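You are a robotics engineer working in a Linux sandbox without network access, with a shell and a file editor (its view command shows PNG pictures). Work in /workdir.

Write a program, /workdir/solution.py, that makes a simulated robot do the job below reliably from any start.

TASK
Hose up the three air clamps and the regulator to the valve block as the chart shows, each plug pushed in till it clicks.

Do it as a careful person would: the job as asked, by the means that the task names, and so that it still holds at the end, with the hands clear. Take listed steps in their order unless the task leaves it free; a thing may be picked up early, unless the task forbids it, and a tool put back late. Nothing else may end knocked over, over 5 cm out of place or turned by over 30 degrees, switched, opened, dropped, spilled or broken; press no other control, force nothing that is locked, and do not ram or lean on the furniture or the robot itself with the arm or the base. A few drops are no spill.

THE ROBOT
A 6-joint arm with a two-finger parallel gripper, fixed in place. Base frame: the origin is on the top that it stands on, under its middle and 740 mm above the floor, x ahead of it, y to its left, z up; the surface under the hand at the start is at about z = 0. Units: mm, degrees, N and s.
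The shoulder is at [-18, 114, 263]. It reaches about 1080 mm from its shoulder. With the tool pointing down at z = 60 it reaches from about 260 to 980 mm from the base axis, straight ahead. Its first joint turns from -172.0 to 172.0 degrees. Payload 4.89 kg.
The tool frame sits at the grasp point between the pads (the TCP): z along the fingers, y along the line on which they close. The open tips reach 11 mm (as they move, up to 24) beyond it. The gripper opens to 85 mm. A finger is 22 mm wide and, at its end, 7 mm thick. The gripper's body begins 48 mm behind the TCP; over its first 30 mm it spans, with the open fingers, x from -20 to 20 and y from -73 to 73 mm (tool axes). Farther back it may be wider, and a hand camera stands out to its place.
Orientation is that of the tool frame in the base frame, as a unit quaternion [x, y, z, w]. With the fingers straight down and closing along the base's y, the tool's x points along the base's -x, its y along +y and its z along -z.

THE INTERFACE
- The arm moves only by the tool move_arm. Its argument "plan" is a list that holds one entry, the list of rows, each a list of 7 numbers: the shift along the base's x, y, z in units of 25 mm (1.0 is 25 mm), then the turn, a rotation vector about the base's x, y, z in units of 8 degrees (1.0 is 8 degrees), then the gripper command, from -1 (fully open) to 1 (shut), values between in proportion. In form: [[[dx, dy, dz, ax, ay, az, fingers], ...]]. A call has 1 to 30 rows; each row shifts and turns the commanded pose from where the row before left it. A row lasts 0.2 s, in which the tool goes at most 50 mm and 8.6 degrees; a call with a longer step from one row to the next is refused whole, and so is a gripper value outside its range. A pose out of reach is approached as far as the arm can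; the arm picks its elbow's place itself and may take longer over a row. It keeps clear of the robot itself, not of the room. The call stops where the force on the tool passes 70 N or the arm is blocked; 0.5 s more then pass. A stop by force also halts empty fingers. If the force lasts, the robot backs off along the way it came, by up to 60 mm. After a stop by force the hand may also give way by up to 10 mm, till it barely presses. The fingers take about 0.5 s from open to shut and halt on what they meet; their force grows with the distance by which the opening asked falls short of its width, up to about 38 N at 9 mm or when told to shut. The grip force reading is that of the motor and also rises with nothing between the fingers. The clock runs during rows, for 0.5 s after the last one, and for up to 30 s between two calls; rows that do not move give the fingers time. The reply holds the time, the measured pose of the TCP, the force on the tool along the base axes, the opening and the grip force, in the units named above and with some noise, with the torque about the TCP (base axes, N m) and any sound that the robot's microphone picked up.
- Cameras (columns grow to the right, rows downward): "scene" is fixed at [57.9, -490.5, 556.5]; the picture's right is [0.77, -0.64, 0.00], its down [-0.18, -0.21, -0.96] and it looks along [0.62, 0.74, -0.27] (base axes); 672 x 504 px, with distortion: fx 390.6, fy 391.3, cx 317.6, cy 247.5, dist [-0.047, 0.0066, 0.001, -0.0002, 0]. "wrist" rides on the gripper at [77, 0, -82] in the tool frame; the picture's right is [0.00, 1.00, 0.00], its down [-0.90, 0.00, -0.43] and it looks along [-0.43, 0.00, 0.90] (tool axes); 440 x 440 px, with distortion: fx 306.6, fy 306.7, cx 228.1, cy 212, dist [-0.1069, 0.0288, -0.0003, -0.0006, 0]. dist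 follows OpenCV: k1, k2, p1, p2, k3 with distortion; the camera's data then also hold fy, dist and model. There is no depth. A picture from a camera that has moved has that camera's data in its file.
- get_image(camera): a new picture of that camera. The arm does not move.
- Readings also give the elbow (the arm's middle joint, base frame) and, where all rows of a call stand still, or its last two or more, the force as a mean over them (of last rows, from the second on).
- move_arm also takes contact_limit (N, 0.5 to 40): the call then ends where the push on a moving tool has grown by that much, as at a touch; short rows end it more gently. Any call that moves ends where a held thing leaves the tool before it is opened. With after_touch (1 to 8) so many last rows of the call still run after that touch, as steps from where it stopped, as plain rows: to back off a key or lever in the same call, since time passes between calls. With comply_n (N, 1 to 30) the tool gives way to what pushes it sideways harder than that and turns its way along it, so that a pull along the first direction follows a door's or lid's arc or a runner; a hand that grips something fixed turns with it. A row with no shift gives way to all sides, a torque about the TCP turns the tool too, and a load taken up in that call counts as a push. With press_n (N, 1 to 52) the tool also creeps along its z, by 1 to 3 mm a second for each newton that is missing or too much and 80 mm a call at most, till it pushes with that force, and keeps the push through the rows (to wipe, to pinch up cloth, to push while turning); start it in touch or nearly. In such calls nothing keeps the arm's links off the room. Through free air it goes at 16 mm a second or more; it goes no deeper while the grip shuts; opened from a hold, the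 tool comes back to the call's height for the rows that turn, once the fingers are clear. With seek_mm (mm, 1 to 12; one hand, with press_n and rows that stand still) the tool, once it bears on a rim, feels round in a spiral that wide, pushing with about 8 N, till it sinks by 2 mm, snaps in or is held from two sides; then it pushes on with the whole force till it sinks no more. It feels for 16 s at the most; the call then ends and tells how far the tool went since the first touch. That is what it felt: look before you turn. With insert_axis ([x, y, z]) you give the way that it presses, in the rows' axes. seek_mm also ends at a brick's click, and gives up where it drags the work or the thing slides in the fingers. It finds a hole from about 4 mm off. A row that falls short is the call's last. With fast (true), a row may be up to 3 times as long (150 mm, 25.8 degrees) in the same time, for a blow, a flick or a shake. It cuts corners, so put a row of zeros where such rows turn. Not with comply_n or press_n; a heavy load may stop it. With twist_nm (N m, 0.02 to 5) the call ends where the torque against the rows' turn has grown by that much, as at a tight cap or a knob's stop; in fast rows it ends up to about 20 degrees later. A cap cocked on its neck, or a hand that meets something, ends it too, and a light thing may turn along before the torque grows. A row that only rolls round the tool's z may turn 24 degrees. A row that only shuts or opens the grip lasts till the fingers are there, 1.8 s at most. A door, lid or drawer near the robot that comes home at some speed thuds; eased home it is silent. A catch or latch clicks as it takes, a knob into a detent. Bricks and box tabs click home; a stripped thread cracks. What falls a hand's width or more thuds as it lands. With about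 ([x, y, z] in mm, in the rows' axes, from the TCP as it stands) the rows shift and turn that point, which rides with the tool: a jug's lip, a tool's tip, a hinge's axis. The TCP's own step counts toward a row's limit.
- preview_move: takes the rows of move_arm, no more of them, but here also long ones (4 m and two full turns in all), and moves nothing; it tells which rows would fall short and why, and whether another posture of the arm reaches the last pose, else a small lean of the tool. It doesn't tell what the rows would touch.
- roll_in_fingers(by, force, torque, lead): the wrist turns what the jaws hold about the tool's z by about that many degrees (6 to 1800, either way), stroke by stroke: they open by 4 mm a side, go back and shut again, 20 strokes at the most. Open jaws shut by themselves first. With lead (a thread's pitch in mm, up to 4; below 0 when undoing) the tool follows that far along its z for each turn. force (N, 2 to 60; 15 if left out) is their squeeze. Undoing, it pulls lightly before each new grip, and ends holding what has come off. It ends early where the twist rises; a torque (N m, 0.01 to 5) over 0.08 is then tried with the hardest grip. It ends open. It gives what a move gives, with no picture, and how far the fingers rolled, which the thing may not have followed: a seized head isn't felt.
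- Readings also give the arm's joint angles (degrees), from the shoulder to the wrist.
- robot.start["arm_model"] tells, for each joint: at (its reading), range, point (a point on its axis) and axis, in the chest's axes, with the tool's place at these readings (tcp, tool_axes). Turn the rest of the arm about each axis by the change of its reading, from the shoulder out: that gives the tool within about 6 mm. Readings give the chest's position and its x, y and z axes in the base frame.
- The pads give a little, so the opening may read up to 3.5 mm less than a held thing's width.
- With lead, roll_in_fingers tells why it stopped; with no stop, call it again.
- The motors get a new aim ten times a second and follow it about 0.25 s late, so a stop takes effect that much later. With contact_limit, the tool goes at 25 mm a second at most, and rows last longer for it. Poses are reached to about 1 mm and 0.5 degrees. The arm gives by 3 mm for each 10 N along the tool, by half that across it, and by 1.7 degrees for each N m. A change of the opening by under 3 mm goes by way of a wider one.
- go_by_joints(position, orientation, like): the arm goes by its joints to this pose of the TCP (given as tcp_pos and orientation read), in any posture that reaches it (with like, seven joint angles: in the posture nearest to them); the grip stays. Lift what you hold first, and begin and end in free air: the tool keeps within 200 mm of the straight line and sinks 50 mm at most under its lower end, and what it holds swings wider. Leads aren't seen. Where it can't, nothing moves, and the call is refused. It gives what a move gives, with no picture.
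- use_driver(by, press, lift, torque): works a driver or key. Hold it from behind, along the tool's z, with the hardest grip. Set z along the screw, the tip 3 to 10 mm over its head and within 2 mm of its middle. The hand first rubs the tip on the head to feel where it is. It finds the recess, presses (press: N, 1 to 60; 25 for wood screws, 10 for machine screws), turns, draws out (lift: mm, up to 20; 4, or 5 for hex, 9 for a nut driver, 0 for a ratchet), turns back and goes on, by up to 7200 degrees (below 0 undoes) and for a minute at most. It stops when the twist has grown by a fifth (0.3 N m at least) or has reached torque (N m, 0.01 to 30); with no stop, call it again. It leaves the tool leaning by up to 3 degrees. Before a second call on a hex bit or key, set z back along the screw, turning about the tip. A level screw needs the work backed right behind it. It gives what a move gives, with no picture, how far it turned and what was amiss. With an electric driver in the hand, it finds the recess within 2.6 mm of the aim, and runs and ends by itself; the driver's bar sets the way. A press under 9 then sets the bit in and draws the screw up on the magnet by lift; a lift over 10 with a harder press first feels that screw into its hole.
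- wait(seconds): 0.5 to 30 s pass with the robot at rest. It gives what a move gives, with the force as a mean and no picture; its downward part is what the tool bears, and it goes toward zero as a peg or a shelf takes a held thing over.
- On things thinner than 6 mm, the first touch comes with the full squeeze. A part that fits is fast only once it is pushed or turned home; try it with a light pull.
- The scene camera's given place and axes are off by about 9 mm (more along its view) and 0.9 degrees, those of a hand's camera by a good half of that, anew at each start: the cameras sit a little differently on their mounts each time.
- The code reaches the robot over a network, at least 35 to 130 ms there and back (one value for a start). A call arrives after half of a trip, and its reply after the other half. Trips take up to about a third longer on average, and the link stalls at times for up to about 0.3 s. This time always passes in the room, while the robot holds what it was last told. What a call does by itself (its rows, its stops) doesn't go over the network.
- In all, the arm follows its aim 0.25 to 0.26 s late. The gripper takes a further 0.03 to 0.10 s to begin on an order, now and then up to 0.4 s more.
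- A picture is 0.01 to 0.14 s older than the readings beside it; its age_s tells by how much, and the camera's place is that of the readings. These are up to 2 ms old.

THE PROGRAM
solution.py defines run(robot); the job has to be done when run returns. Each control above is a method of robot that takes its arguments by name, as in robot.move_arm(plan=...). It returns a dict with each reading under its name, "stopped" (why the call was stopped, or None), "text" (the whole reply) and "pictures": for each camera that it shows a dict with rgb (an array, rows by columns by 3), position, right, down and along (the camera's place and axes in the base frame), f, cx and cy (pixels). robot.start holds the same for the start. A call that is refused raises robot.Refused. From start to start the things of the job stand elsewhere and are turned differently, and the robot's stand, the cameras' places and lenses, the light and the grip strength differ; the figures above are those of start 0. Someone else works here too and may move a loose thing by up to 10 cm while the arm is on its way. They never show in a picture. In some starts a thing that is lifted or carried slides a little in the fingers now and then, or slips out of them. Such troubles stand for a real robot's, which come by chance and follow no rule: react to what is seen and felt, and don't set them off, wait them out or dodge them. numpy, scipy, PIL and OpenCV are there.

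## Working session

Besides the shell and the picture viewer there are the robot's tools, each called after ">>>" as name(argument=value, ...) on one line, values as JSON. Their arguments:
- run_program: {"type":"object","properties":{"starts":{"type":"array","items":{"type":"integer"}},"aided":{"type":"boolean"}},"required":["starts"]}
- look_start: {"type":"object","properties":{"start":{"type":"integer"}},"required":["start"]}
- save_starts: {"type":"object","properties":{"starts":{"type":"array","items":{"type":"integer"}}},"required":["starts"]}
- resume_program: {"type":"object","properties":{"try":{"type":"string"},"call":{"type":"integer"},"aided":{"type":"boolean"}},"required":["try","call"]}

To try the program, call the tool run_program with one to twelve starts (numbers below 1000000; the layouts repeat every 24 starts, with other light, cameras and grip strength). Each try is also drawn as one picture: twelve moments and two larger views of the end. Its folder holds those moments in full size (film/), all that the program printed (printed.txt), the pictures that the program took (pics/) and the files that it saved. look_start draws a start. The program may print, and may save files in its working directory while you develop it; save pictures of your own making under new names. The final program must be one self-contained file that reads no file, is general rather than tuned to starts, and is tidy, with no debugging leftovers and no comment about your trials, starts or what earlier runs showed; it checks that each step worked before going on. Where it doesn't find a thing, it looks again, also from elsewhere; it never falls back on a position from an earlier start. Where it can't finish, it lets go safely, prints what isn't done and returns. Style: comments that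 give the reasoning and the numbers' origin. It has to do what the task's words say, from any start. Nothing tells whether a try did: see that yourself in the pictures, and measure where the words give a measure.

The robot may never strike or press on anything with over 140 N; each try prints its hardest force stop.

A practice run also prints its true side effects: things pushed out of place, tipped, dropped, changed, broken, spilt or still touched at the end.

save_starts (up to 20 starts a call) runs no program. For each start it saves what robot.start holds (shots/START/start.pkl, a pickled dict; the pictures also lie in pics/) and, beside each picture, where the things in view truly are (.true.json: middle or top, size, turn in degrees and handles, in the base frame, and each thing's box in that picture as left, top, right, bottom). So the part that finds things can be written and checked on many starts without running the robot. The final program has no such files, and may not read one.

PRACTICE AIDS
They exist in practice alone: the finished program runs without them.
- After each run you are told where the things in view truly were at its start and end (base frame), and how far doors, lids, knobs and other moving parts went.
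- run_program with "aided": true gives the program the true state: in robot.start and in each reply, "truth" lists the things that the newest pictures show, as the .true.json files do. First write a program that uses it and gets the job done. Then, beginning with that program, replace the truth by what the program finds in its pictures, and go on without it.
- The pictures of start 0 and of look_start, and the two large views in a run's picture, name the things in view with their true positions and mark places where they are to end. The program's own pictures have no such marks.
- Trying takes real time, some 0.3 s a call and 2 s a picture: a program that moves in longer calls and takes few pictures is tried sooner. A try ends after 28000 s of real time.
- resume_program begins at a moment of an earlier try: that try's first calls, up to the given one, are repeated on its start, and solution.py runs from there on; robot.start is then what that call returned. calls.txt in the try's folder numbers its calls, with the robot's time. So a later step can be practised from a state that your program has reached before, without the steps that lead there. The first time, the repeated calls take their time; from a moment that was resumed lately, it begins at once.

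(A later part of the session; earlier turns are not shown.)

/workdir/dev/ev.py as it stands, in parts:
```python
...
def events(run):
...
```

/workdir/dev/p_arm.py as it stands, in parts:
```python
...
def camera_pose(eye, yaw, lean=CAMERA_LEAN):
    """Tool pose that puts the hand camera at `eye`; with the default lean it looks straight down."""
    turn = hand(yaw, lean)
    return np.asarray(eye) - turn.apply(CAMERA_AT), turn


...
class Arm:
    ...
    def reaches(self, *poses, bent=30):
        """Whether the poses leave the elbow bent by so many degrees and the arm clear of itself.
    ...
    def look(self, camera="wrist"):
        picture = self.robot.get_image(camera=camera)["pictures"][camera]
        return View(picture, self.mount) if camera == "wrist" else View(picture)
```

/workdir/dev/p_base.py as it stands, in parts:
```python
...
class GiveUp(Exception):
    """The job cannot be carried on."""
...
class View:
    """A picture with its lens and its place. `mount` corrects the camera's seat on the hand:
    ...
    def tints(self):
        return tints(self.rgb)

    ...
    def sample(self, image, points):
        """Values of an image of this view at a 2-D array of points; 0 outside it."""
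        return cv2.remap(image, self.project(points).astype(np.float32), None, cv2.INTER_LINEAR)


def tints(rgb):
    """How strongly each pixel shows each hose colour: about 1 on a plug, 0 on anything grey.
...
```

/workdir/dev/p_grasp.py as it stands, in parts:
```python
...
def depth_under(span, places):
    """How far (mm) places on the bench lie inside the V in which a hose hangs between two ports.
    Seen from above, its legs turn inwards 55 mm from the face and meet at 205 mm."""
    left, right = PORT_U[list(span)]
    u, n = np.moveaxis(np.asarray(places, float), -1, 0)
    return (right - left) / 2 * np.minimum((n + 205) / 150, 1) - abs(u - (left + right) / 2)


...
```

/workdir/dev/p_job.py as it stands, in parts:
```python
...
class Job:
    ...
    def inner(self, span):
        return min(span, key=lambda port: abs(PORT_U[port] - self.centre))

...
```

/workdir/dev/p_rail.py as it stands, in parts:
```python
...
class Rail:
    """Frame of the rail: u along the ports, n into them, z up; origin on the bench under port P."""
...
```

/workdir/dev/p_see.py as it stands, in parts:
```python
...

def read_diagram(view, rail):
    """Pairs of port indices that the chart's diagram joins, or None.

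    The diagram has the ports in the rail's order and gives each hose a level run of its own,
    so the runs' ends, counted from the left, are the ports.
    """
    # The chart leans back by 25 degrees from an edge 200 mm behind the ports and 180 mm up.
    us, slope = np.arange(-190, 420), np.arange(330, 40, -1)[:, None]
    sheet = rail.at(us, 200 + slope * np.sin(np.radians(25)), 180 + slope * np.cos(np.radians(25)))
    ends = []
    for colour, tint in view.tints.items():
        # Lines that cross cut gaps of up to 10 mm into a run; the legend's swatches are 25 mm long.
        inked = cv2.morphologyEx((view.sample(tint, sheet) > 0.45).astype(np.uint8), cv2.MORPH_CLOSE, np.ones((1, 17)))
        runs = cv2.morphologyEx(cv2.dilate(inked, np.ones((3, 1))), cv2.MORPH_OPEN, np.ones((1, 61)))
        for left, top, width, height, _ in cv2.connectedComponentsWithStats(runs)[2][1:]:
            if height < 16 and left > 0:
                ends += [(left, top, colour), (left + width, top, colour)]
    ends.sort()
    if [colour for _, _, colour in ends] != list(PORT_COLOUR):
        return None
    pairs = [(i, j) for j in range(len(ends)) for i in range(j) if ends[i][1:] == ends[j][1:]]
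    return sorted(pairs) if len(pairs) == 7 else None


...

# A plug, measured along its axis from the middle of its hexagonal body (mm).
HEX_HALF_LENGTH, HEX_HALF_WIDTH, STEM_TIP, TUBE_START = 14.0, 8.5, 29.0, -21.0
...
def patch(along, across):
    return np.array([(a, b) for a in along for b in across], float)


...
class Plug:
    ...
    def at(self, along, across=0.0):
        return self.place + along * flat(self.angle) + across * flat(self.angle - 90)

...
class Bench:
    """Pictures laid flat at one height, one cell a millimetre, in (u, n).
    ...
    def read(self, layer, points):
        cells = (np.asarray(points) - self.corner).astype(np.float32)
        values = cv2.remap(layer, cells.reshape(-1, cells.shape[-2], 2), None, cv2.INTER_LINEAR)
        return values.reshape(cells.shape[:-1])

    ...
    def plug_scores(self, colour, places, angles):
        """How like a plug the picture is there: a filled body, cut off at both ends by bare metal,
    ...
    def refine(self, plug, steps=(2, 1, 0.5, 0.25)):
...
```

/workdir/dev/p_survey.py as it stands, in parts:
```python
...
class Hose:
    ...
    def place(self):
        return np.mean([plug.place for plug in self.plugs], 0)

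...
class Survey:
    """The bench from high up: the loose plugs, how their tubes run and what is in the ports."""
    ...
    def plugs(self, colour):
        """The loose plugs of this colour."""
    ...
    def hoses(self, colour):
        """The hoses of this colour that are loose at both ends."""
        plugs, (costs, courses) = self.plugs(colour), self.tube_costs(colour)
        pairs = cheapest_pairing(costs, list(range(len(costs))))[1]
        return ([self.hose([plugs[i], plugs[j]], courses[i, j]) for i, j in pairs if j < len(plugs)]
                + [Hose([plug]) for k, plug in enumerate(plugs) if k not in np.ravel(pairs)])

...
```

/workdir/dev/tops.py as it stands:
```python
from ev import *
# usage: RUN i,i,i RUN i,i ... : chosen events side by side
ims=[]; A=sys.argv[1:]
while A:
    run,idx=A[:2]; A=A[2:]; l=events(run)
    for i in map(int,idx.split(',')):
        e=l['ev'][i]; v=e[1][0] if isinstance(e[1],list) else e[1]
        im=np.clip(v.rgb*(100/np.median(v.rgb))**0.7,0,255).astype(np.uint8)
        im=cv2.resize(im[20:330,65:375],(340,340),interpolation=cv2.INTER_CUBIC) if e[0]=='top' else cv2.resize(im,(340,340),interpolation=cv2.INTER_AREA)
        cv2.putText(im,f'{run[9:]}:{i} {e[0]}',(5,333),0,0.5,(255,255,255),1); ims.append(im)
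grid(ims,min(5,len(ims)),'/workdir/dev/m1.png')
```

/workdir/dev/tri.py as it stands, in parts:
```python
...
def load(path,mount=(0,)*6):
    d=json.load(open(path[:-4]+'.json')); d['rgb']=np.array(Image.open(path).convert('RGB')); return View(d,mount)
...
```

View /workdir/dev/m1.png

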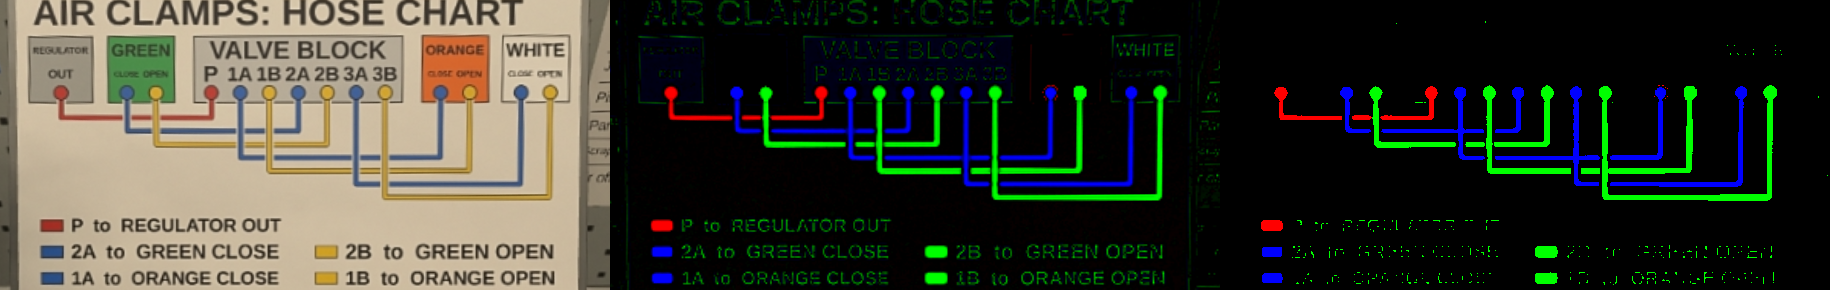

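```bash
cd /workdir/dev; python3 - <<'E'
s=open('p_see.py').read()
i=s.index("def read_diagram"); j=s.index("# A plug, measured along")
s=s[:i]+'''def read_diagram(view, rail, strength):
    """Pairs of port indices that the chart's diagram joins in lines of at least this strength, or None.

    The diagram has the ports in the rail's order and gives each hose a level run of its own,
    so the runs' ends, counted from the left, are the ports.
    """
    # The chart leans back by 25 degrees from an edge 200 mm behind the ports and 180 mm up.
    us, slope = np.arange(-190, 420), np.arange(330, 40, -1)[:, None]
    sheet = rail.at(us, 200 + slope * np.sin(np.radians(25)), 180 + slope * np.cos(np.radians(25)))
    ends = []
    for colour, tint in view.tints.items():
        inked = cv2.dilate((view.sample(tint, sheet) > strength).astype(np.uint8), np.ones((3, 1)))
        # Coloured fringes of the lettering are short, lines that cross cut gaps of up to 10 mm into
        # a run, and the legend's swatches are 25 mm long.
        for step, length in [(cv2.MORPH_OPEN, 11), (cv2.MORPH_CLOSE, 21), (cv2.MORPH_OPEN, 61)]:
            inked = cv2.morphologyEx(inked, step, np.ones((1, length)))
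        for left, top, width, height, _ in cv2.connectedComponentsWithStats(inked)[2][1:]:
            if height < 16 and left > 0:
                ends += [(left, top, colour), (left + width, top, colour)]
    ends.sort()
    if [colour for _, _, colour in ends] != list(PORT_COLOUR):
        return None
    pairs = [(i, j) for j in range(len(ends)) for i in range(j) if ends[i][1:] == ends[j][1:]]
    return sorted(pairs) if 2 * len(pairs) == len(PORTS) else None


def read_chart(arm, rail):
    """The pairs of ports that are to be joined. The whole diagram is in view from 180 mm back on."""
    for u, n, z, lean in [(110, -180, 470, 90), (110, -230, 480, 85), (90, -200, 440, 90), (110, -190, 420, 80),
                          (80, -240, 430, 85), (150, -200, 400, 100), (100, -170, 520, 80)]:
        pose = camera_pose(rail.at(u, n, z), rail.yaw, lean)
        if arm.reaches(pose):
            arm.go(pose, opening=85, rest=1)
            view = arm.look()
            for strength in (0.45, 0.6, 0.35, 0.75):
                pairs = read_diagram(view, rail, strength)
                if pairs:
                    return pairs
    raise GiveUp("the chart could not be read")


'''+s[j:]
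open('p_see.py','w').write(s)
E
cat > t_chart.py <<'E'
from ev import *
import json,re,types,collections
P=[(0,3),(1,6),(2,7),(4,10),(5,11),(8,12),(9,13)]
C=collections.Counter(); reach=collections.Counter()
for d in sorted(glob.glob('/workdir/runs/0[12]*/')):
    if not os.path.exists(d+'out.txt') or not os.path.isdir(d+'pics'): continue
    m=re.search(r'cal \[(.*?)\] \[(.*?)\]',open(d+'out.txt').read())
    if not m: continue
    rail=Rail(*map(float,m.group(1).split())); mount=list(map(float,m.group(2).split()))
    for f in sorted(glob.glob(d+'pics/0[12]*wrist.json'))[:14]:
        j=json.load(open(f))
        if abs(j['along'][2])<0.6 and j['position'][2]>380:
            j['rgb']=cv2.imread(f[:-4]+'png')[:,:,::-1].copy(); v=View(j,mount)
            r=tuple('ok' if p==P else '-' if p is None else 'WRONG' for p in (read_diagram(v,rail,s) for s in (0.45,0.6,0.35,0.75))); C[r]+=1
            if r[0]!='ok': print(f,r)
print(C)
st=pickle.load(open(sorted(glob.glob('/workdir/shots/*/start.pkl'))[0],'rb'))
for d in sorted(glob.glob('/workdir/runs/024*/')):
    l=pickle.load(open(d+'log.pkl','rb'))
    if 'start' not in l: continue
    arm=Arm(types.SimpleNamespace(start=l['start'])); rail=l['rail']
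    print(d[-9:],rail.values.round(),[int(arm.reaches(camera_pose(rail.at(u, n, z), rail.yaw, lean))) for u, n, z, lean in [(110, -180, 470, 90), (110, -230, 480, 85), (90, -200, 440, 90), (110, -190, 420, 80),(80, -240, 430, 85), (150, -200, 400, 100), (100, -170, 520, 80)]])
E
python3 t_chart.py; python3 tops.py 024_start132 15,17,19,31,33,36,41,55 024_start137 45,48,50,58,62,68,83
```

```text
Counter({('ok', 'ok', 'ok', 'ok'): 28, ('ok', 'ok', 'ok', '-'): 8})
start120/ [211. 443.  -1. 180.] [1, 0, 1, 1, 1, 0, 1]
start123/ [209. 442.  -1. 180.] [1, 0, 1, 1, 1, 0, 1]
start124/ [210. 443.  -1. 180.] [1, 0, 1, 1, 1, 0, 1]
start131/ [443. -60.  -1.  90.] [1, 1, 1, 1, 1, 1, 1]
start132/ [160. 392.  -1. 180.] [1, 1, 1, 1, 1, 1, 1]
start135/ [210. 442.  -1. 180.] [1, 0, 1, 1, 1, 0, 1]
start137/ [442. -60.  -0.  90.] [1, 1, 1, 1, 1, 1, 1]
start139/ [ 443. -109.   -1.   90.] [1, 1, 1, 1, 1, 1, 1]
start141/ [ 442. -110.   -0.   90.] [1, 1, 1, 1, 1, 1, 1]
start142/ [442. -61.  -1.  90.] [1, 1, 1, 1, 1, 1, 1]
start143/ [110. 392.  -1. 180.] [1, 1, 1, 1, 1, 1, 1]
```

View /workdir/dev/m1.png

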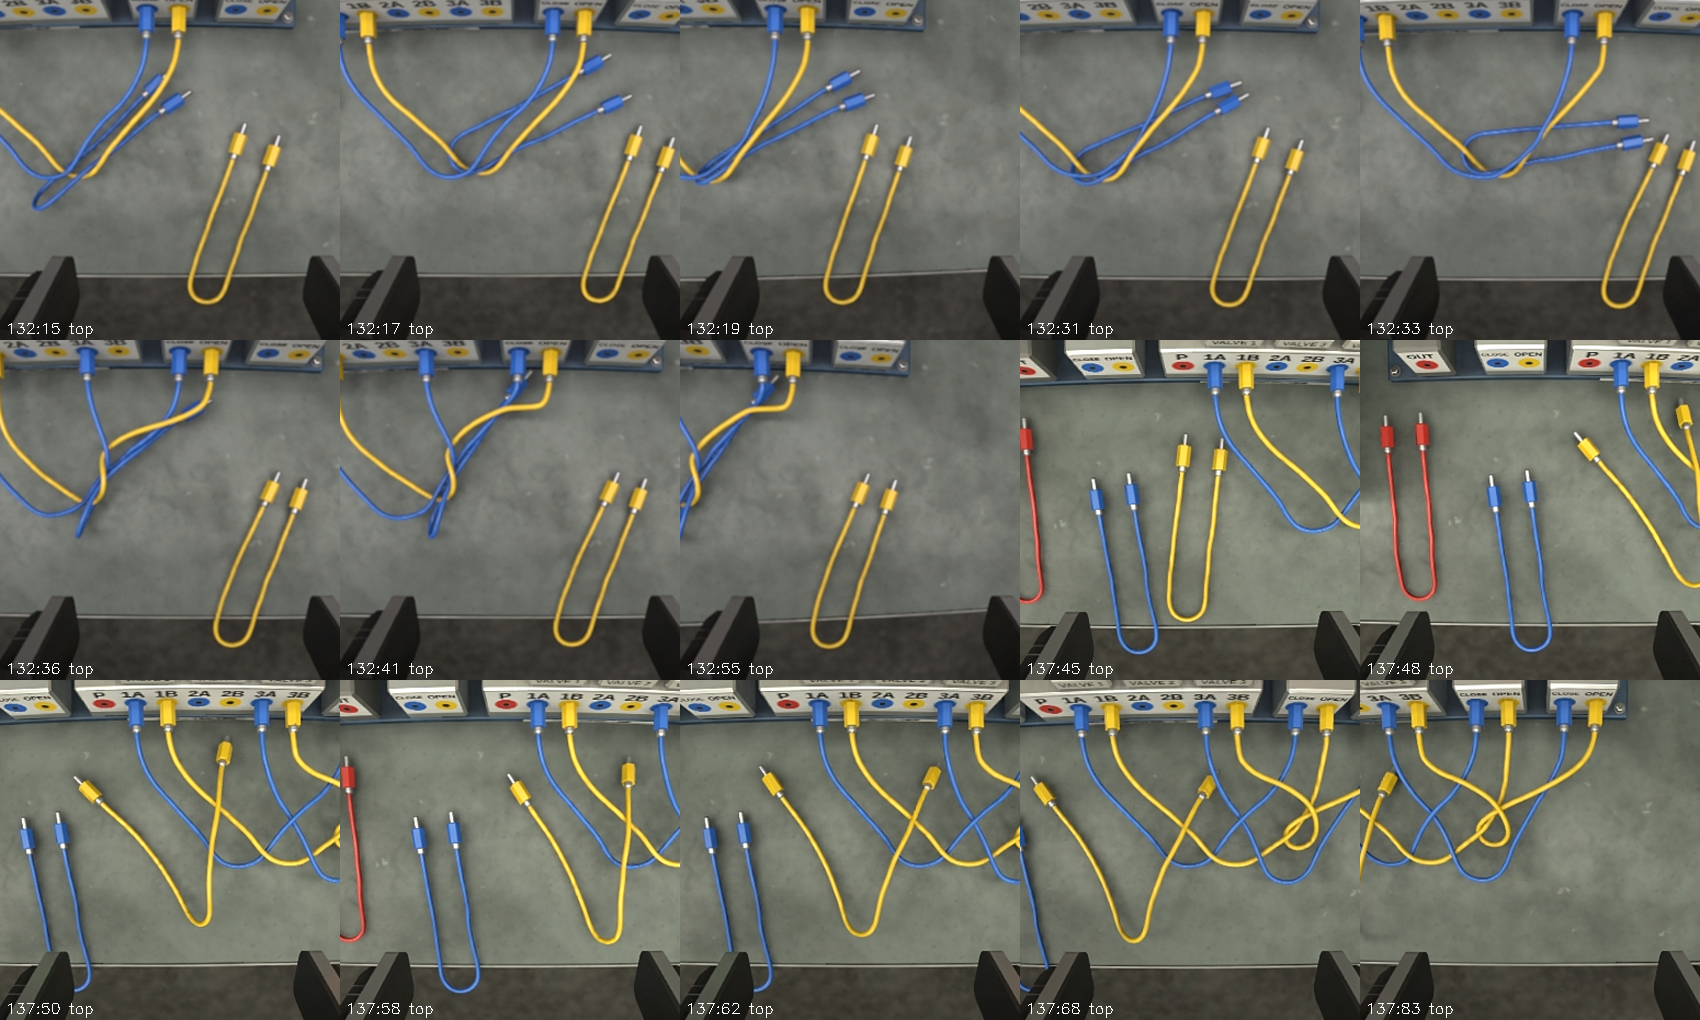

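```bash
cd /workdir/dev; cat > t_det.py <<'E'
from ev import *
import sys
for run,i,colour,near in [('024_start137',50,'yellow',(135,-48)),('024_start137',52,'yellow',(135,-48)),('024_start137',56,'yellow',(146,-46)),('024_start137',58,'yellow',(156,-67)),('024_start137',62,'yellow',(175,-73)),('024_start137',68,'yellow',(185,-84)),('024_start132',36,'blue',(302,-56)),('024_start132',37,'blue',(302,-56)),('024_start132',47,'blue',(289,-33)),('024_start132',48,'blue',(289,-33))]:
    l=events(run); e=l['ev'][i]; out=[]
    for h in (7.4,12,17,22,28):
        b=Bench(l['rail'],e[1],h); places=near+patch(range(-24,25,3),range(-24,25,3)); angles=np.arange(0,360,12.)
        sc=np.array([b.plug_scores(colour,places,np.full(len(places),a)) for a in angles]); a,k=np.unravel_index(sc.argmax(),sc.shape)
        out.append(b.refine(Plug(colour,places[k],angles[a])))
    print(run[-3:],i,out)
E
python3 t_det.py; python3 tops.py 024_start132 0,5,6,9,12 024_start120 0 024_start123 0 024_start135 0 024_start143 0 024_start142 0
```

```text
137 50 [y(142,-44,-17|0.66), y(142,-46,-16,z12|0.70), y(142,-47,-12,z17|0.74), y(141,-48,-9,z22|0.80), y(140,-49,-9,z28|0.79)]
137 52 [y(147,-46,-2|0.65), y(146,-47,0,z12|0.70), y(145,-46,-5,z17|0.72), y(143,-48,-8,z22|0.79), y(142,-49,-9,z28|0.78)]
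137 56 [y(146,-46,-28|0.72), y(147,-47,-14,z12|0.71), y(148,-48,-25,z17|0.79), y(149,-48,-21,z22|0.83), y(149,-50,-20,z28|0.82)]
137 58 [y(156,-67,4|0.73), y(155,-68,4,z12|0.78), y(153,-69,3,z17|0.82), y(151,-70,3,z22|0.85), y(150,-70,0,z28|0.83)]
137 62 [y(175,-73,-33|0.71), y(174,-74,-28,z12|0.75), y(173,-75,-26,z17|0.78), y(172,-76,-24,z22|0.81), y(171,-77,-24,z28|0.79)]
137 68 [y(185,-84,-38|0.75), y(185,-84,-37,z12|0.83), y(184,-84,-32,z17|0.86), y(185,-85,-32,z22|0.83), y(185,-86,-33,z28|0.79)]
132 36 [b(304,-55,-56|0.66), b(302,-57,-54,z12|0.65), b(300,-59,-54,z17|0.61), b(297,-60,-54,z22|0.57), b(290,-60,83,z28|0.52)]
132 37 [b(302,-54,-53|0.65), b(302,-56,-54,z12|0.64), b(302,-57,-61,z17|0.58), b(301,-58,-72,z22|0.57), b(302,-59,-73,z28|0.55)]
132 47 [b(290,-32,158|0.82), b(288,-34,158,z12|0.82), b(287,-34,158,z17|0.82), b(286,-38,178,z22|0.84), b(285,-39,162,z28|0.86)]
132 48 [b(291,-31,150|0.83), b(289,-32,151,z12|0.86), b(287,-35,175,z17|0.86), b(286,-36,156,z22|0.85), b(284,-40,162,z28|0.85)]
```

View /workdir/dev/m1.png

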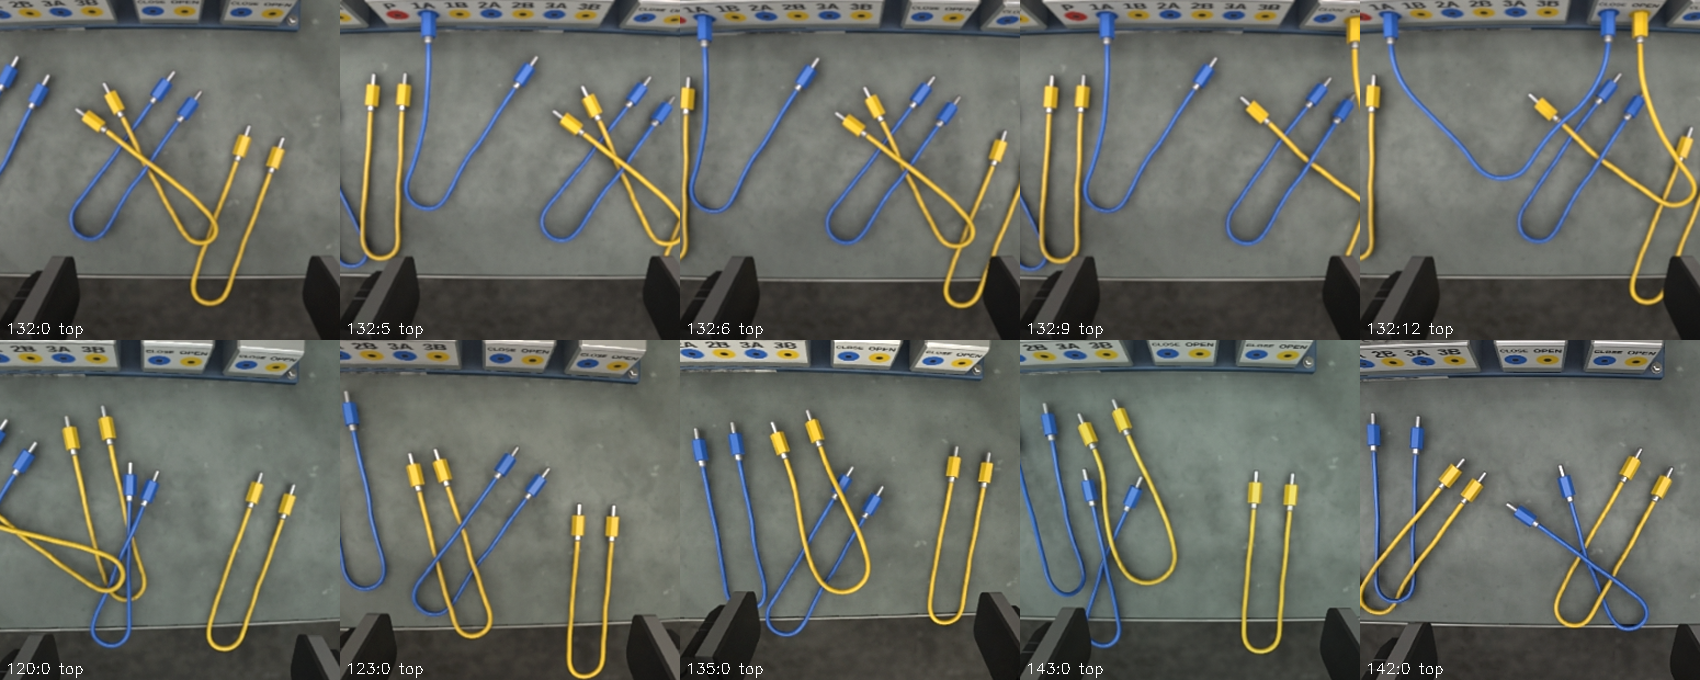

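```bash
cd /workdir/dev; cat x_lift.py; ls ../runs/020_start72 ../runs/020_start84; cat ../runs/020_start84/out.txt ../runs/020_start72/out.txt | cut -c1-200
```

```text
from p_job import *
def run(robot):
    job=Job.__new__(Job); job.arm=arm=Arm(robot); job.rail=rail=calibrate(arm,locate_rail(arm)); job.plugged=set(); job.floor=1.0; job.spoilt=[]
    LOG.update(rail=rail)
    done=0
    for u in (-110,110,330):
        sv=job.survey(u); tried=[]
        for rep in range(2):
            hs=[h for c in COLOURS for h in sv.hoses(c) if h.upper and abs(h.course.mean(0)[0]-u)<150]
            print(hs)
            if not hs: break
            def cover(h):
                own=sv.single.read(sv.single.tint[h.plugs[0].colour],h.course); return (own<0.4).sum()
            h=min(hs,key=cover); d=np.linalg.norm(h.course-h.place(),axis=1); k=ndimage.gaussian_filter1d(d,1.5).argmax(); apex=h.course[k]
            axis=bearing(h.place()-apex)-90
            for side in (90,-90):
                g=Grasp(rail,h.plugs[0],'tube',0,apex-11*flat(axis+side)+2*flat(axis),axis+side,0,26)
                if arm.reaches(g.pose(0),g.pose(150),bent=15): break
            else: print('no reach'); break
            print('apex',apex.round(),round(axis),side,cover(h))
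            arm.go(g.pose(100),opening=26,rest=2); note('hover',[arm.look()])
            arm.go(g.pose(20),step=10); arm.go(g.pose(2),step=2,contact_limit=5)
            arm.fingers(0,4); print('w',arm.reply['opening'],job.height_of(g))
            if arm.reply['opening']>3:
                for z in (70,120,170):
                    arm.go(g.pose(z),step=10,rest=2); note('hand',arm.look('scene')) ; print(z,arm.force().round(2),arm.reply['opening'])
                new=np.array([np.clip(apex[0],-230,420),-300]); 
                arm.go(g.pose(150,place=new-11*flat(side)+[0,40],angle=side),step=10,rest=3)
                arm.go(g.pose(3,place=new-11*flat(side),angle=side),step=5,contact_limit=5)
                arm.fingers(24); arm.shift(70*UP,step=15)
            else: arm.fingers(24); arm.shift(70*UP,step=15)
            sv=job.survey(u)
    print('done',arm.sounds)
../runs/020_start72:
calls.txt
film
film.png
log.pkl
out.txt
pics
printed.txt
solution.py

../runs/020_start84:
calls.txt
film
film.png
log.pkl
out.txt
pics
printed.txt
solution.py
cal [160.29 391.38  -1.07 179.98] [ 0.62 -3.44 -0.41  0.2  -0.51  0.38] 0.06
#0 c21 t30 survey -110
  crossed [b(-150,-107,26|0.98), b(-112,-102,-4|0.97)] [np.float64(10.0), np.float64(20.0)]
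[[b(-112,-102,-4|0.97), b(-150,-107,26|0.98)]X0]
apex [ -91. -312.] 11 90 6
w 5.6 1.470515436088224
70 [ 0.16 -0.07  0.42] 5.6
120 [ 0.05 -0.13  0.08] 5.6
170 [-0.22 -0.09  0.14] 5.6
#5 c44 t70 survey -110
[]
#6 c50 t79 survey 110
  crossed [y(208,-120,55|0.98), y(234,-96,27|0.97)] [np.float64(33.0), np.float64(16.0)]
[]
#7 c56 t89 survey 330
  crossed [y(207,-119,54|0.98), y(234,-96,27|0.98)] [np.float64(35.0), np.float64(16.0)]
[[y(234,-96,27|0.98), y(207,-119,54|0.98)]X1]
apex [ 358. -275.] 39 90 1
w 5.5 4.370515436088223
70 [-0.1  -0.14  0.07] 4.8
120 [-0.26 -0.09  0.25] 4.8
170 [ 0.37 -0.26  0.  ] 4.8
#12 c79 t133 survey 330
  crossed [b(326,-94,12|0.85), b(344,-97,-24|0.93)] [np.float64(26.0), np.float64(29.0)]
  crossed [y(288,-104,37|0.91), y(305,-91,8|0.88)] [np.float64(36.0), np.float64(22.0)]
[[b(344,-97,-24|0.93), b(326,-94,12|0.85)]X0, [y(305,-91,8|0.88), y(288,-104,37|0.91)]X1]
apex [ 365. -298.] 19 90 3
w 5.5 6.270515436088221
70 [ 0.08 -0.1   0.2 ] 5.5
120 [-0.17 -0.02 -0.3 ] 5.5
170 [ 0.21  0.27 -0.23] 4.7
#17 c102 t176 survey 330
done []
cal [208.44 442.15  -1.21 180.05] [ 3.36 -1.67 17.27  0.1   0.18 -0.12] 0.06
#0 c21 t31 survey -110
  crossed [y(40,-174,74|0.98), y(56,-150,51|0.99)] [np.float64(36.0), np.float64(34.0)]
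[]
#1 c27 t40 survey 110
  crossed [b(251,-137,-2|0.96), b(275,-144,-20|0.97)] [np.float64(27.0), np.float64(30.0)]
  crossed [y(38,-173,73|0.98), y(54,-149,52|0.98)] [np.float64(36.0), np.float64(25.0)]
[[b(275,-144,-20|0.97), b(251,-137,-2|0.96)]X0, [y(54,-149,52|0.98), y(38,-173,73|0.98)]X1]
apex [ 242. -258.] 64 90 0
w 7.5 9.910340543251017
70 [-0.23 -0.15  0.05] 7.1
120 [0.16 0.17 0.1 ] 7.1
170 [-0.11 -0.09 -0.04] 4.5
#6 c49 t90 survey 110
  crossed [b(248,-129,3|0.96), b(275,-136,-18|0.98)] [np.float64(18.0), np.float64(28.0)]
  crossed [y(118,-165,73|0.88), y(102,-129,47|0.99)] [np.float64(37.0), np.float64(23.0)]
[[b(275,-136,-18|0.98), b(248,-129,3|0.96)]X0, [y(102,-129,47|0.99), y(118,-165,73|0.88)]X1]
apex [ 266. -288.] 48 90 0
w 4.9 11.510340543251019
70 [-0.34  0.22 -0.07] 4.9
120 [-0.23 -0.49  0.4 ] 4.9
170 [-0.29 -0.14  0.19] 4.9
#11 c72 t136 survey 110
#12 c78 t144 survey 330
  crossed [b(251,-131,5|0.95), b(280,-136,-20|0.97)] [np.float64(19.0), np.float64(28.0)]
  crossed [y(148,-134,54|0.91), y(162,-114,22|0.93)] [np.float64(51.0), np.float64(30.0)]
[[b(280,-136,-20|0.97), b(251,-131,5|0.95)]X0, [y(162,-114,22|0.93), y(148,-134,54|0.91)]X1]
apex [ 272. -302.] 33 90 0
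w 4.4 7.410340543251017
70 [-0.47 -0.47 -0.18] 4.4
120 [ 0.13 -0.02 -0.03] 4.4
170 [0.01 0.02 0.08] 4.4
#17 c101 t189 survey 330
  crossed [b(255,-132,5|0.95), b(283,-135,-19|0.97)] [np.float64(16.0), np.float64(28.0)]
  crossed [y(180,-129,56|0.95), y(192,-97,14|0.89)] [np.float64(39.0), np.float64(21.0)]
[[b(283,-135,-19|0.97), b(255,-132,5|0.95)]X0, [y(192,-97,14|0.89), y(180,-129,56|0.95)]X1]
apex [ 287. -298.] 29 90 0
w 4.9 6.11034054325102
70 [-0.11 -0.13  0.08] 4.9
120 [ 0.25 -0.29  0.28] 4.9
170 [ 0.15 -0.26 -0.42] 4.9
#22 c124 t233 survey 330
done []
```

View /workdir/runs/020_start84/film.png

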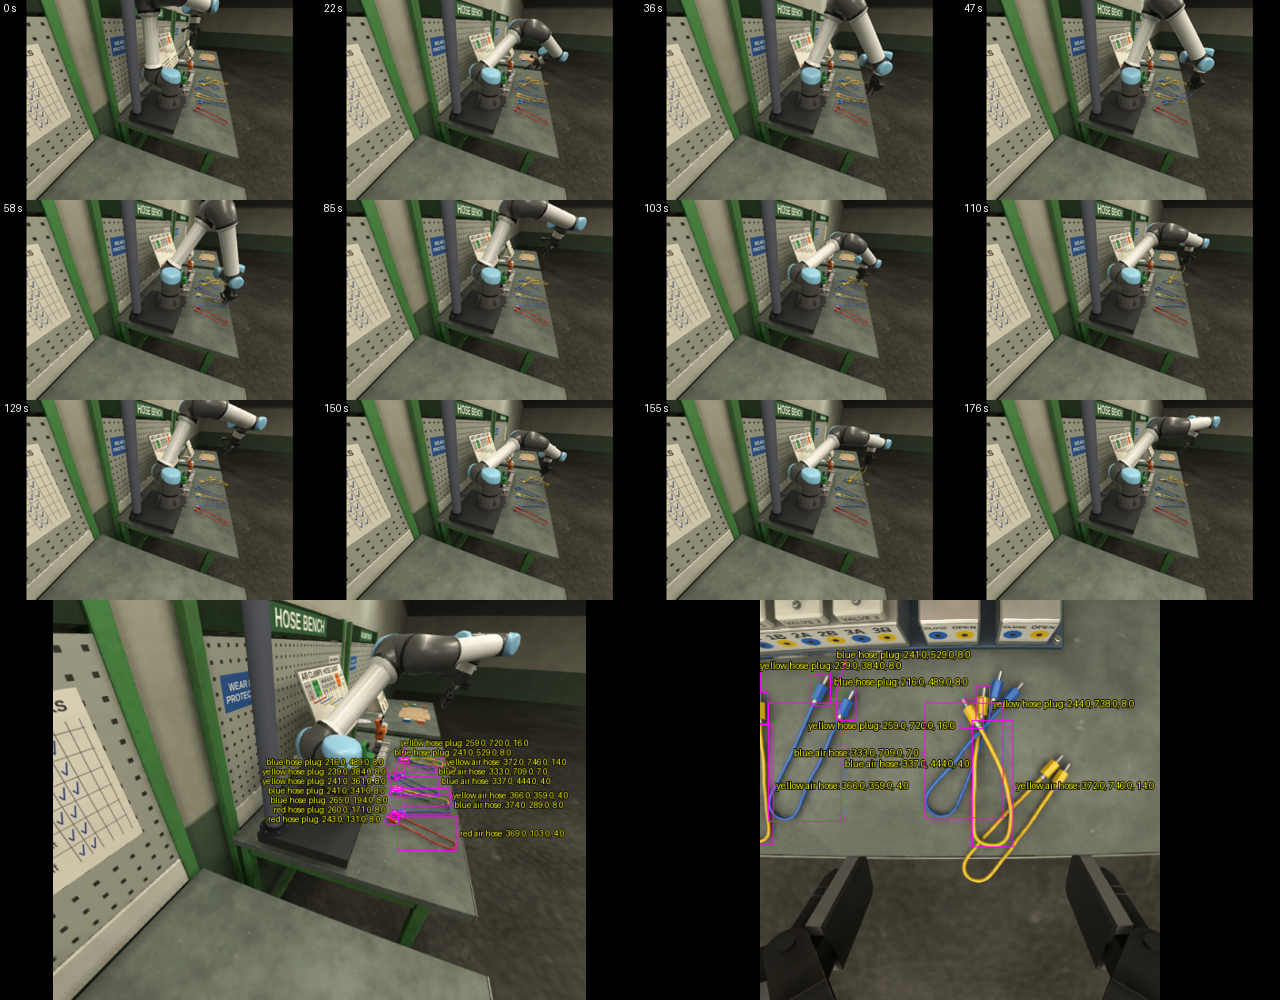

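```bash
cd /workdir/dev; cat > t_depth.py <<'E'
from ev import *
import re,io,contextlib
SP=[(0,3),(1,6),(2,7),(4,10),(5,11),(8,12),(9,13)]
for d in sorted(glob.glob('/workdir/runs/02[14]*/')):
    run=d.split('/')[-2]
    if not os.path.exists(d+'log.pkl'): continue
    l=events(run); seen=set(); out=[]
    if 'rail' not in l: continue
    t=open(d+'out.txt').read()
    for m in re.finditer(r'#(\d+) c\d+ t\d+ survey (-?\d+).*\n(?:  crossed.*\n)*  hose',t):
        i,u=int(m.group(1)),int(m.group(2))
        span={320:(8,12),421:(9,13),16:(2,7),-86:(1,6),-187:(0,3)}.get(u)
        if not span or span in seen or i>=len(l['ev']): continue
        e=l['ev'][i]; done=[s for s in SP if set(s)<=e[2]]
        if len(done)<2: continue
        seen.add(span); sv=Survey(l['rail'],e[1]); sv.tethers=[p for s in SP for p in s if set(s)&e[2]=={p}]
        with contextlib.redirect_stdout(io.StringIO()): hs=sv.hoses(PORT_COLOUR[span[0]])
        h=min(hs,key=lambda h:abs(h.place()[0]-u)+60*(2-len(h.plugs)))
        if h.course is None: out.append(f'{i}:{span[0]} single'); continue
        c=h.course; inner=h.plugs[0 if u>180 else 1]
        if np.linalg.norm(c[0]-inner.at(-21))>np.linalg.norm(c[-1]-inner.at(-21)): c=c[::-1]
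        dep=np.max([depth_under(s,c) for s in done],0); n=len(c)
        if dep.max()>-5: out.append(f'{i}:{span[0]}[{dep[0]:.0f} {dep[:n//2].max():.0f} {dep[n//2]:.0f} {dep[n//2:].max():.0f} {dep[-1]:.0f}]')
    print(run,'L%d'%(int(run[9:])%24),*out,flush=True)
E
timeout 570 python3 t_depth.py
```

```text
021_start100 L4
021_start107 L11 73:0[-94 9 -48 -14 -139]
021_start108 L12 21:8[61 61 -139 28 26]
021_start110 L14 19:8[11 38 -84 17 -30]
021_start113 L17 20:8[66 66 -119 -47 -47] 25:9[-189 17 13 13 -176]
021_start115 L19
021_start117 L21
021_start118 L22 25:9[-120 17 -0 -0 -162]
021_start119 L23 65:0[-131 5 -28 -16 -153]
021_start96 L0 23:8[26 26 -154 -134 -134] 38:2[-62 53 14 18 -99]
021_start99 L3 38:1[-135 -4 -23 -23 -171]
024_start120 L0 40:8[20 20 -111 -99 -125] 57:2[52 52 -78 -23 -45]
024_start123 L3 41:1[-85 29 -48 -3 -106]
024_start124 L4 50:0[11 11 -149 -149 -221]
024_start131 L11 21:9[-79 20 -19 -0 -104] 50:0[-78 11 -60 -27 -130]
024_start132 L12 15:8[17 35 -49 15 -18]
024_start135 L15 47:0[15 36 -92 -16 -74]
024_start137 L17 19:8[47 47 -124 -30 -30] 34:9[-138 40 7 10 -135]
024_start139 L19
024_start141 L21
024_start142 L22 27:9[-39 34 -1 6 -76]
024_start143 L23 19:8[-18 30 -59 -18 -74] 50:0[-119 11 -33 -21 -148]
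```

```bash
cd /workdir/dev; wc -l p_*.py; cat /workdir/solution.py; cat current.txt; cat p_base.py p_kin.py
```

```text
  110 p_arm.py
  145 p_base.py
  211 p_grasp.py
  529 p_job.py
   37 p_kin.py
  110 p_rail.py
  232 p_see.py
   71 p_setup.py
  144 p_survey.py
 1589 total
import sys, io, traceback, contextlib, importlib; sys.path.insert(0,'/workdir/dev')
import p_job, resume
def run(robot):
    name=open('/workdir/dev/current.txt').read().strip()
    with open('out.txt','w',buffering=1) as f, contextlib.redirect_stdout(f):
        try: importlib.import_module(name).run(resume.Counting(robot))
        except Exception: traceback.print_exc(file=f)
        p_job.save()
    print(open('out.txt').read().splitlines()[-1])
p_jobfrom dataclasses import dataclass, field, replace
from functools import cached_property
from itertools import combinations, product

import numpy as np
import cv2
from scipy import ndimage
from scipy.optimize import least_squares
from scipy.spatial import cKDTree
from scipy.spatial.transform import Rotation

UP = np.array([0.0, 0.0, 1.0])
COLOURS = ("red", "blue", "yellow")


class GiveUp(Exception):
    """The job cannot be carried on."""


def heading(degrees):
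    return np.array([np.cos(np.radians(degrees)), np.sin(np.radians(degrees)), 0.0])


def wrap(degrees):
    return (degrees + 180.0) % 360.0 - 180.0


def bearing(vector):
    return np.degrees(np.arctan2(vector[1], vector[0]))


def hand(yaw, lean):
    """Tool orientation whose fingers point `lean` degrees from straight down towards `yaw`.

    The fingers close level and across that heading; the camera is on the leading side.
    """
    ahead, s, c = heading(yaw), np.sin(np.radians(lean)), np.cos(np.radians(lean))
    x, z = ahead * c + UP * s, ahead * s - UP * c
    return Rotation.from_matrix(np.c_[x, np.cross(z, x), z])


class View:
    """A picture with its lens and its place. `mount` corrects the camera's seat on the hand:
    a shift (mm) and a rotation vector (degrees) in the camera's own axes."""

    def __init__(self, picture, mount=(0, 0, 0, 0, 0, 0)):
        self.rgb = np.asarray(picture["rgb"])
        self.K = np.array([[picture["f"], 0, picture["cx"]],
                           [0, picture.get("fy", picture["f"]), picture["cy"]], [0, 0, 1.0]])
        self.dist = np.array(picture.get("dist", np.zeros(5)), float)
        self.told_at = np.array(picture["position"], float)
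        self.told_axes = Rotation.from_matrix(np.c_[picture["right"], picture["down"], picture["along"]]).as_matrix()
        self.seat(mount)

    @cached_property
    def tints(self):
        return tints(self.rgb)

    def seat(self, mount):
        self.at = self.told_at + self.told_axes @ np.array(mount[:3], float)
        self.axes = self.told_axes @ Rotation.from_rotvec(np.array(mount[3:], float), degrees=True).as_matrix()

    def project(self, points):
        """Pixels of points; those behind or far beside the lens land outside the picture."""
        c = (np.asarray(points, float) - self.at) @ self.axes
        depth = np.maximum(c[..., 2], 1e-3)
        x, y = np.clip(c[..., 0] / depth, -2, 2), np.clip(c[..., 1] / depth, -2, 2)
        k1, k2, p1, p2, k3 = self.dist
        r2 = x * x + y * y
        gain = 1 + r2 * (k1 + r2 * (k2 + r2 * k3))
        u = x * gain + 2 * p1 * x * y + p2 * (r2 + 2 * x * x)
        v = y * gain + p1 * (r2 + 2 * y * y) + 2 * p2 * x * y
        pixels = np.stack([u * self.K[0, 0] + self.K[0, 2], v * self.K[1, 1] + self.K[1, 2]], -1)
        return np.where(c[..., 2:] > 1, pixels, -1000.0)

    def straighten(self, pixels):
        """Pixels as points on the plane one unit ahead of an ideal lens."""
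        return cv2.undistortPoints(np.asarray(pixels, float).reshape(-1, 1, 2), self.K, self.dist)[:, 0]

    def on_plane(self, pixels, origin, normal=UP):
        flat = self.straighten(pixels)
        rays = np.c_[flat, np.ones(len(flat))] @ self.axes.T
        reach = (np.asarray(origin) - self.at) @ normal / (rays @ normal)
        return self.at + rays * np.where(reach > 0, reach, 1e6)[:, None]

    def sees(self, points, margin=0):
        pixels = self.project(points)
        return np.all((pixels >= margin) & (pixels <= np.array(self.rgb.shape[1::-1]) - 1 - margin), -1)

    def sample(self, image, points):
        """Values of an image of this view at a 2-D array of points; 0 outside it."""
        return cv2.remap(image, self.project(points).astype(np.float32), None, cv2.INTER_LINEAR)


def tints(rgb):
    """How strongly each pixel shows each hose colour: about 1 on a plug, 0 on anything grey.

    The colour cast is taken out first: most of any picture here is grey. The strength is the
    saturation, which hardly depends on the light (0.6 on all three plastics). Hue limits lie
    halfway to the nearest other paint, the orange clamp and the green frames.
    """
    pixels = rgb[::4, ::4].reshape(-1, 3).astype(np.float32) + 1
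    pixels = pixels[(pixels.max(1) < 250) & (pixels.mean(1) >= np.percentile(pixels.mean(1), 30))]
    cast = np.median(pixels / pixels.mean(1, keepdims=True), 0)
    r, g, b = np.moveaxis(rgb.astype(np.float32) / cast, -1, 0)
    bright = np.maximum(np.maximum(r, g), b) + 12
    warm = (g - b) / np.maximum(r - b, 1)
    cool = (g - r) / np.maximum(b - r, 1)
    chromas = {"red": (r - np.maximum(g, b)) * (warm < 0.2) * (warm > -0.4),
               "yellow": (r - b) * (warm > 0.5) * (warm < 1.15),
               "blue": (b - r) * (cool > -0.05) * (cool < 0.65)}
    result = {}
    for colour, chroma in chromas.items():
        chroma = np.maximum(chroma * (bright > 45), 0).astype(np.float32)
        # Blur widens what is saturated, so an edge is put where the chroma is down to about half.
        share = chroma / (cv2.dilate(chroma, np.ones((5, 5))) + 1)
        result[colour] = (np.clip(chroma / bright / 0.5, 0, 1) * np.clip((share - 0.25) / 0.35, 0, 1)).astype(np.float32)
    return result


def rough_hose_area(views):
    """Middle of the hoses on the bench and the direction in which they are spread, or None.

    Yellow is used since nothing else on the bench has it. Its lines on the chart are told apart
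    by their white ground.
    """
    cells = []
    for view in views:
        bright = view.rgb.max(2)
        ground = cv2.medianBlur(view.rgb.min(2), 15)
        rows, cols = np.nonzero((view.tints["yellow"] > 0.55) & (ground < 0.72 * bright))
        if len(rows):
            points = view.on_plane(np.c_[cols, rows], 5 * UP)[:, :2]
            cells += list(np.round(points[np.linalg.norm(points, axis=1) < 1100] / 10))
    if len(cells) < 20:
        return None
    cells = np.unique(cells, axis=0) * 10
    # Keep the densest patch of the size that three hoses lying abreast can have.
    tree = cKDTree(cells)
    middle = cells[np.argmax(tree.query_ball_point(cells, 250, return_length=True))]
    for _ in range(3):
        patch = cells[tree.query_ball_point(middle, 350)]
        middle = patch.mean(0)
    spread = np.linalg.svd(patch - middle, full_matrices=False)[2][0]
    return np.r_[middle, 0], bearing(spread if spread @ middle > 0 else -spread)
from p_base import *  #DEV


class Kinematics:
    """The arm's joints for a tool pose, to tell in advance how far it has to stretch."""

    def __init__(self, start):
        model = start["arm_model"]
        self.real = [i for i, axis in enumerate(model["axis"]) if np.any(axis)]
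        self.rest, self.range, self.points, self.axes = (
            np.array(model[key], float)[self.real] for key in ("at", "range", "point", "axis"))
        chest = np.array(start["chest position"], float)
        self.points += chest
        self.tcp, self.tool = model["tcp"] + chest, np.array(model["tool_axes"], float).T

    def chain(self, joints):
        """Points on the joints' axes, the axes, and the tool's place and axes."""
        turn, shift, points, axes = np.eye(3), np.zeros(3), [], []
        for point, axis, angle in zip(self.points, self.axes, np.radians(joints - self.rest)):
            points.append(turn @ point + shift)
            axes.append(turn @ axis)
            step = cv2.Rodrigues(axes[-1] * angle)[0]
            turn, shift = step @ turn, step @ (shift - points[-1]) + points[-1]
        return np.array(points), np.array(axes), turn @ self.tcp + shift, turn @ self.tool

    def solve(self, pose, joints):
        """Joints for the pose in the posture of the given ones, or None (damped Newton steps)."""
        wanted = pose[1].as_matrix()
        for _ in range(60):
            points, axes, tcp, tool = self.chain(joints)
            miss = np.r_[(pose[0] - tcp) / 300, cv2.Rodrigues(wanted @ tool.T)[0].ravel()]
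            if np.linalg.norm(miss) < 1e-3:
                return joints
            jacobian = np.c_[np.cross(axes, tcp - points) / 300, axes].T
            step = np.degrees(jacobian.T @ np.linalg.solve(jacobian @ jacobian.T + 2e-3 * np.eye(6), miss))
            joints = np.clip(joints + step / max(1, abs(step).max() / 20), *self.range.T)
        return None
```

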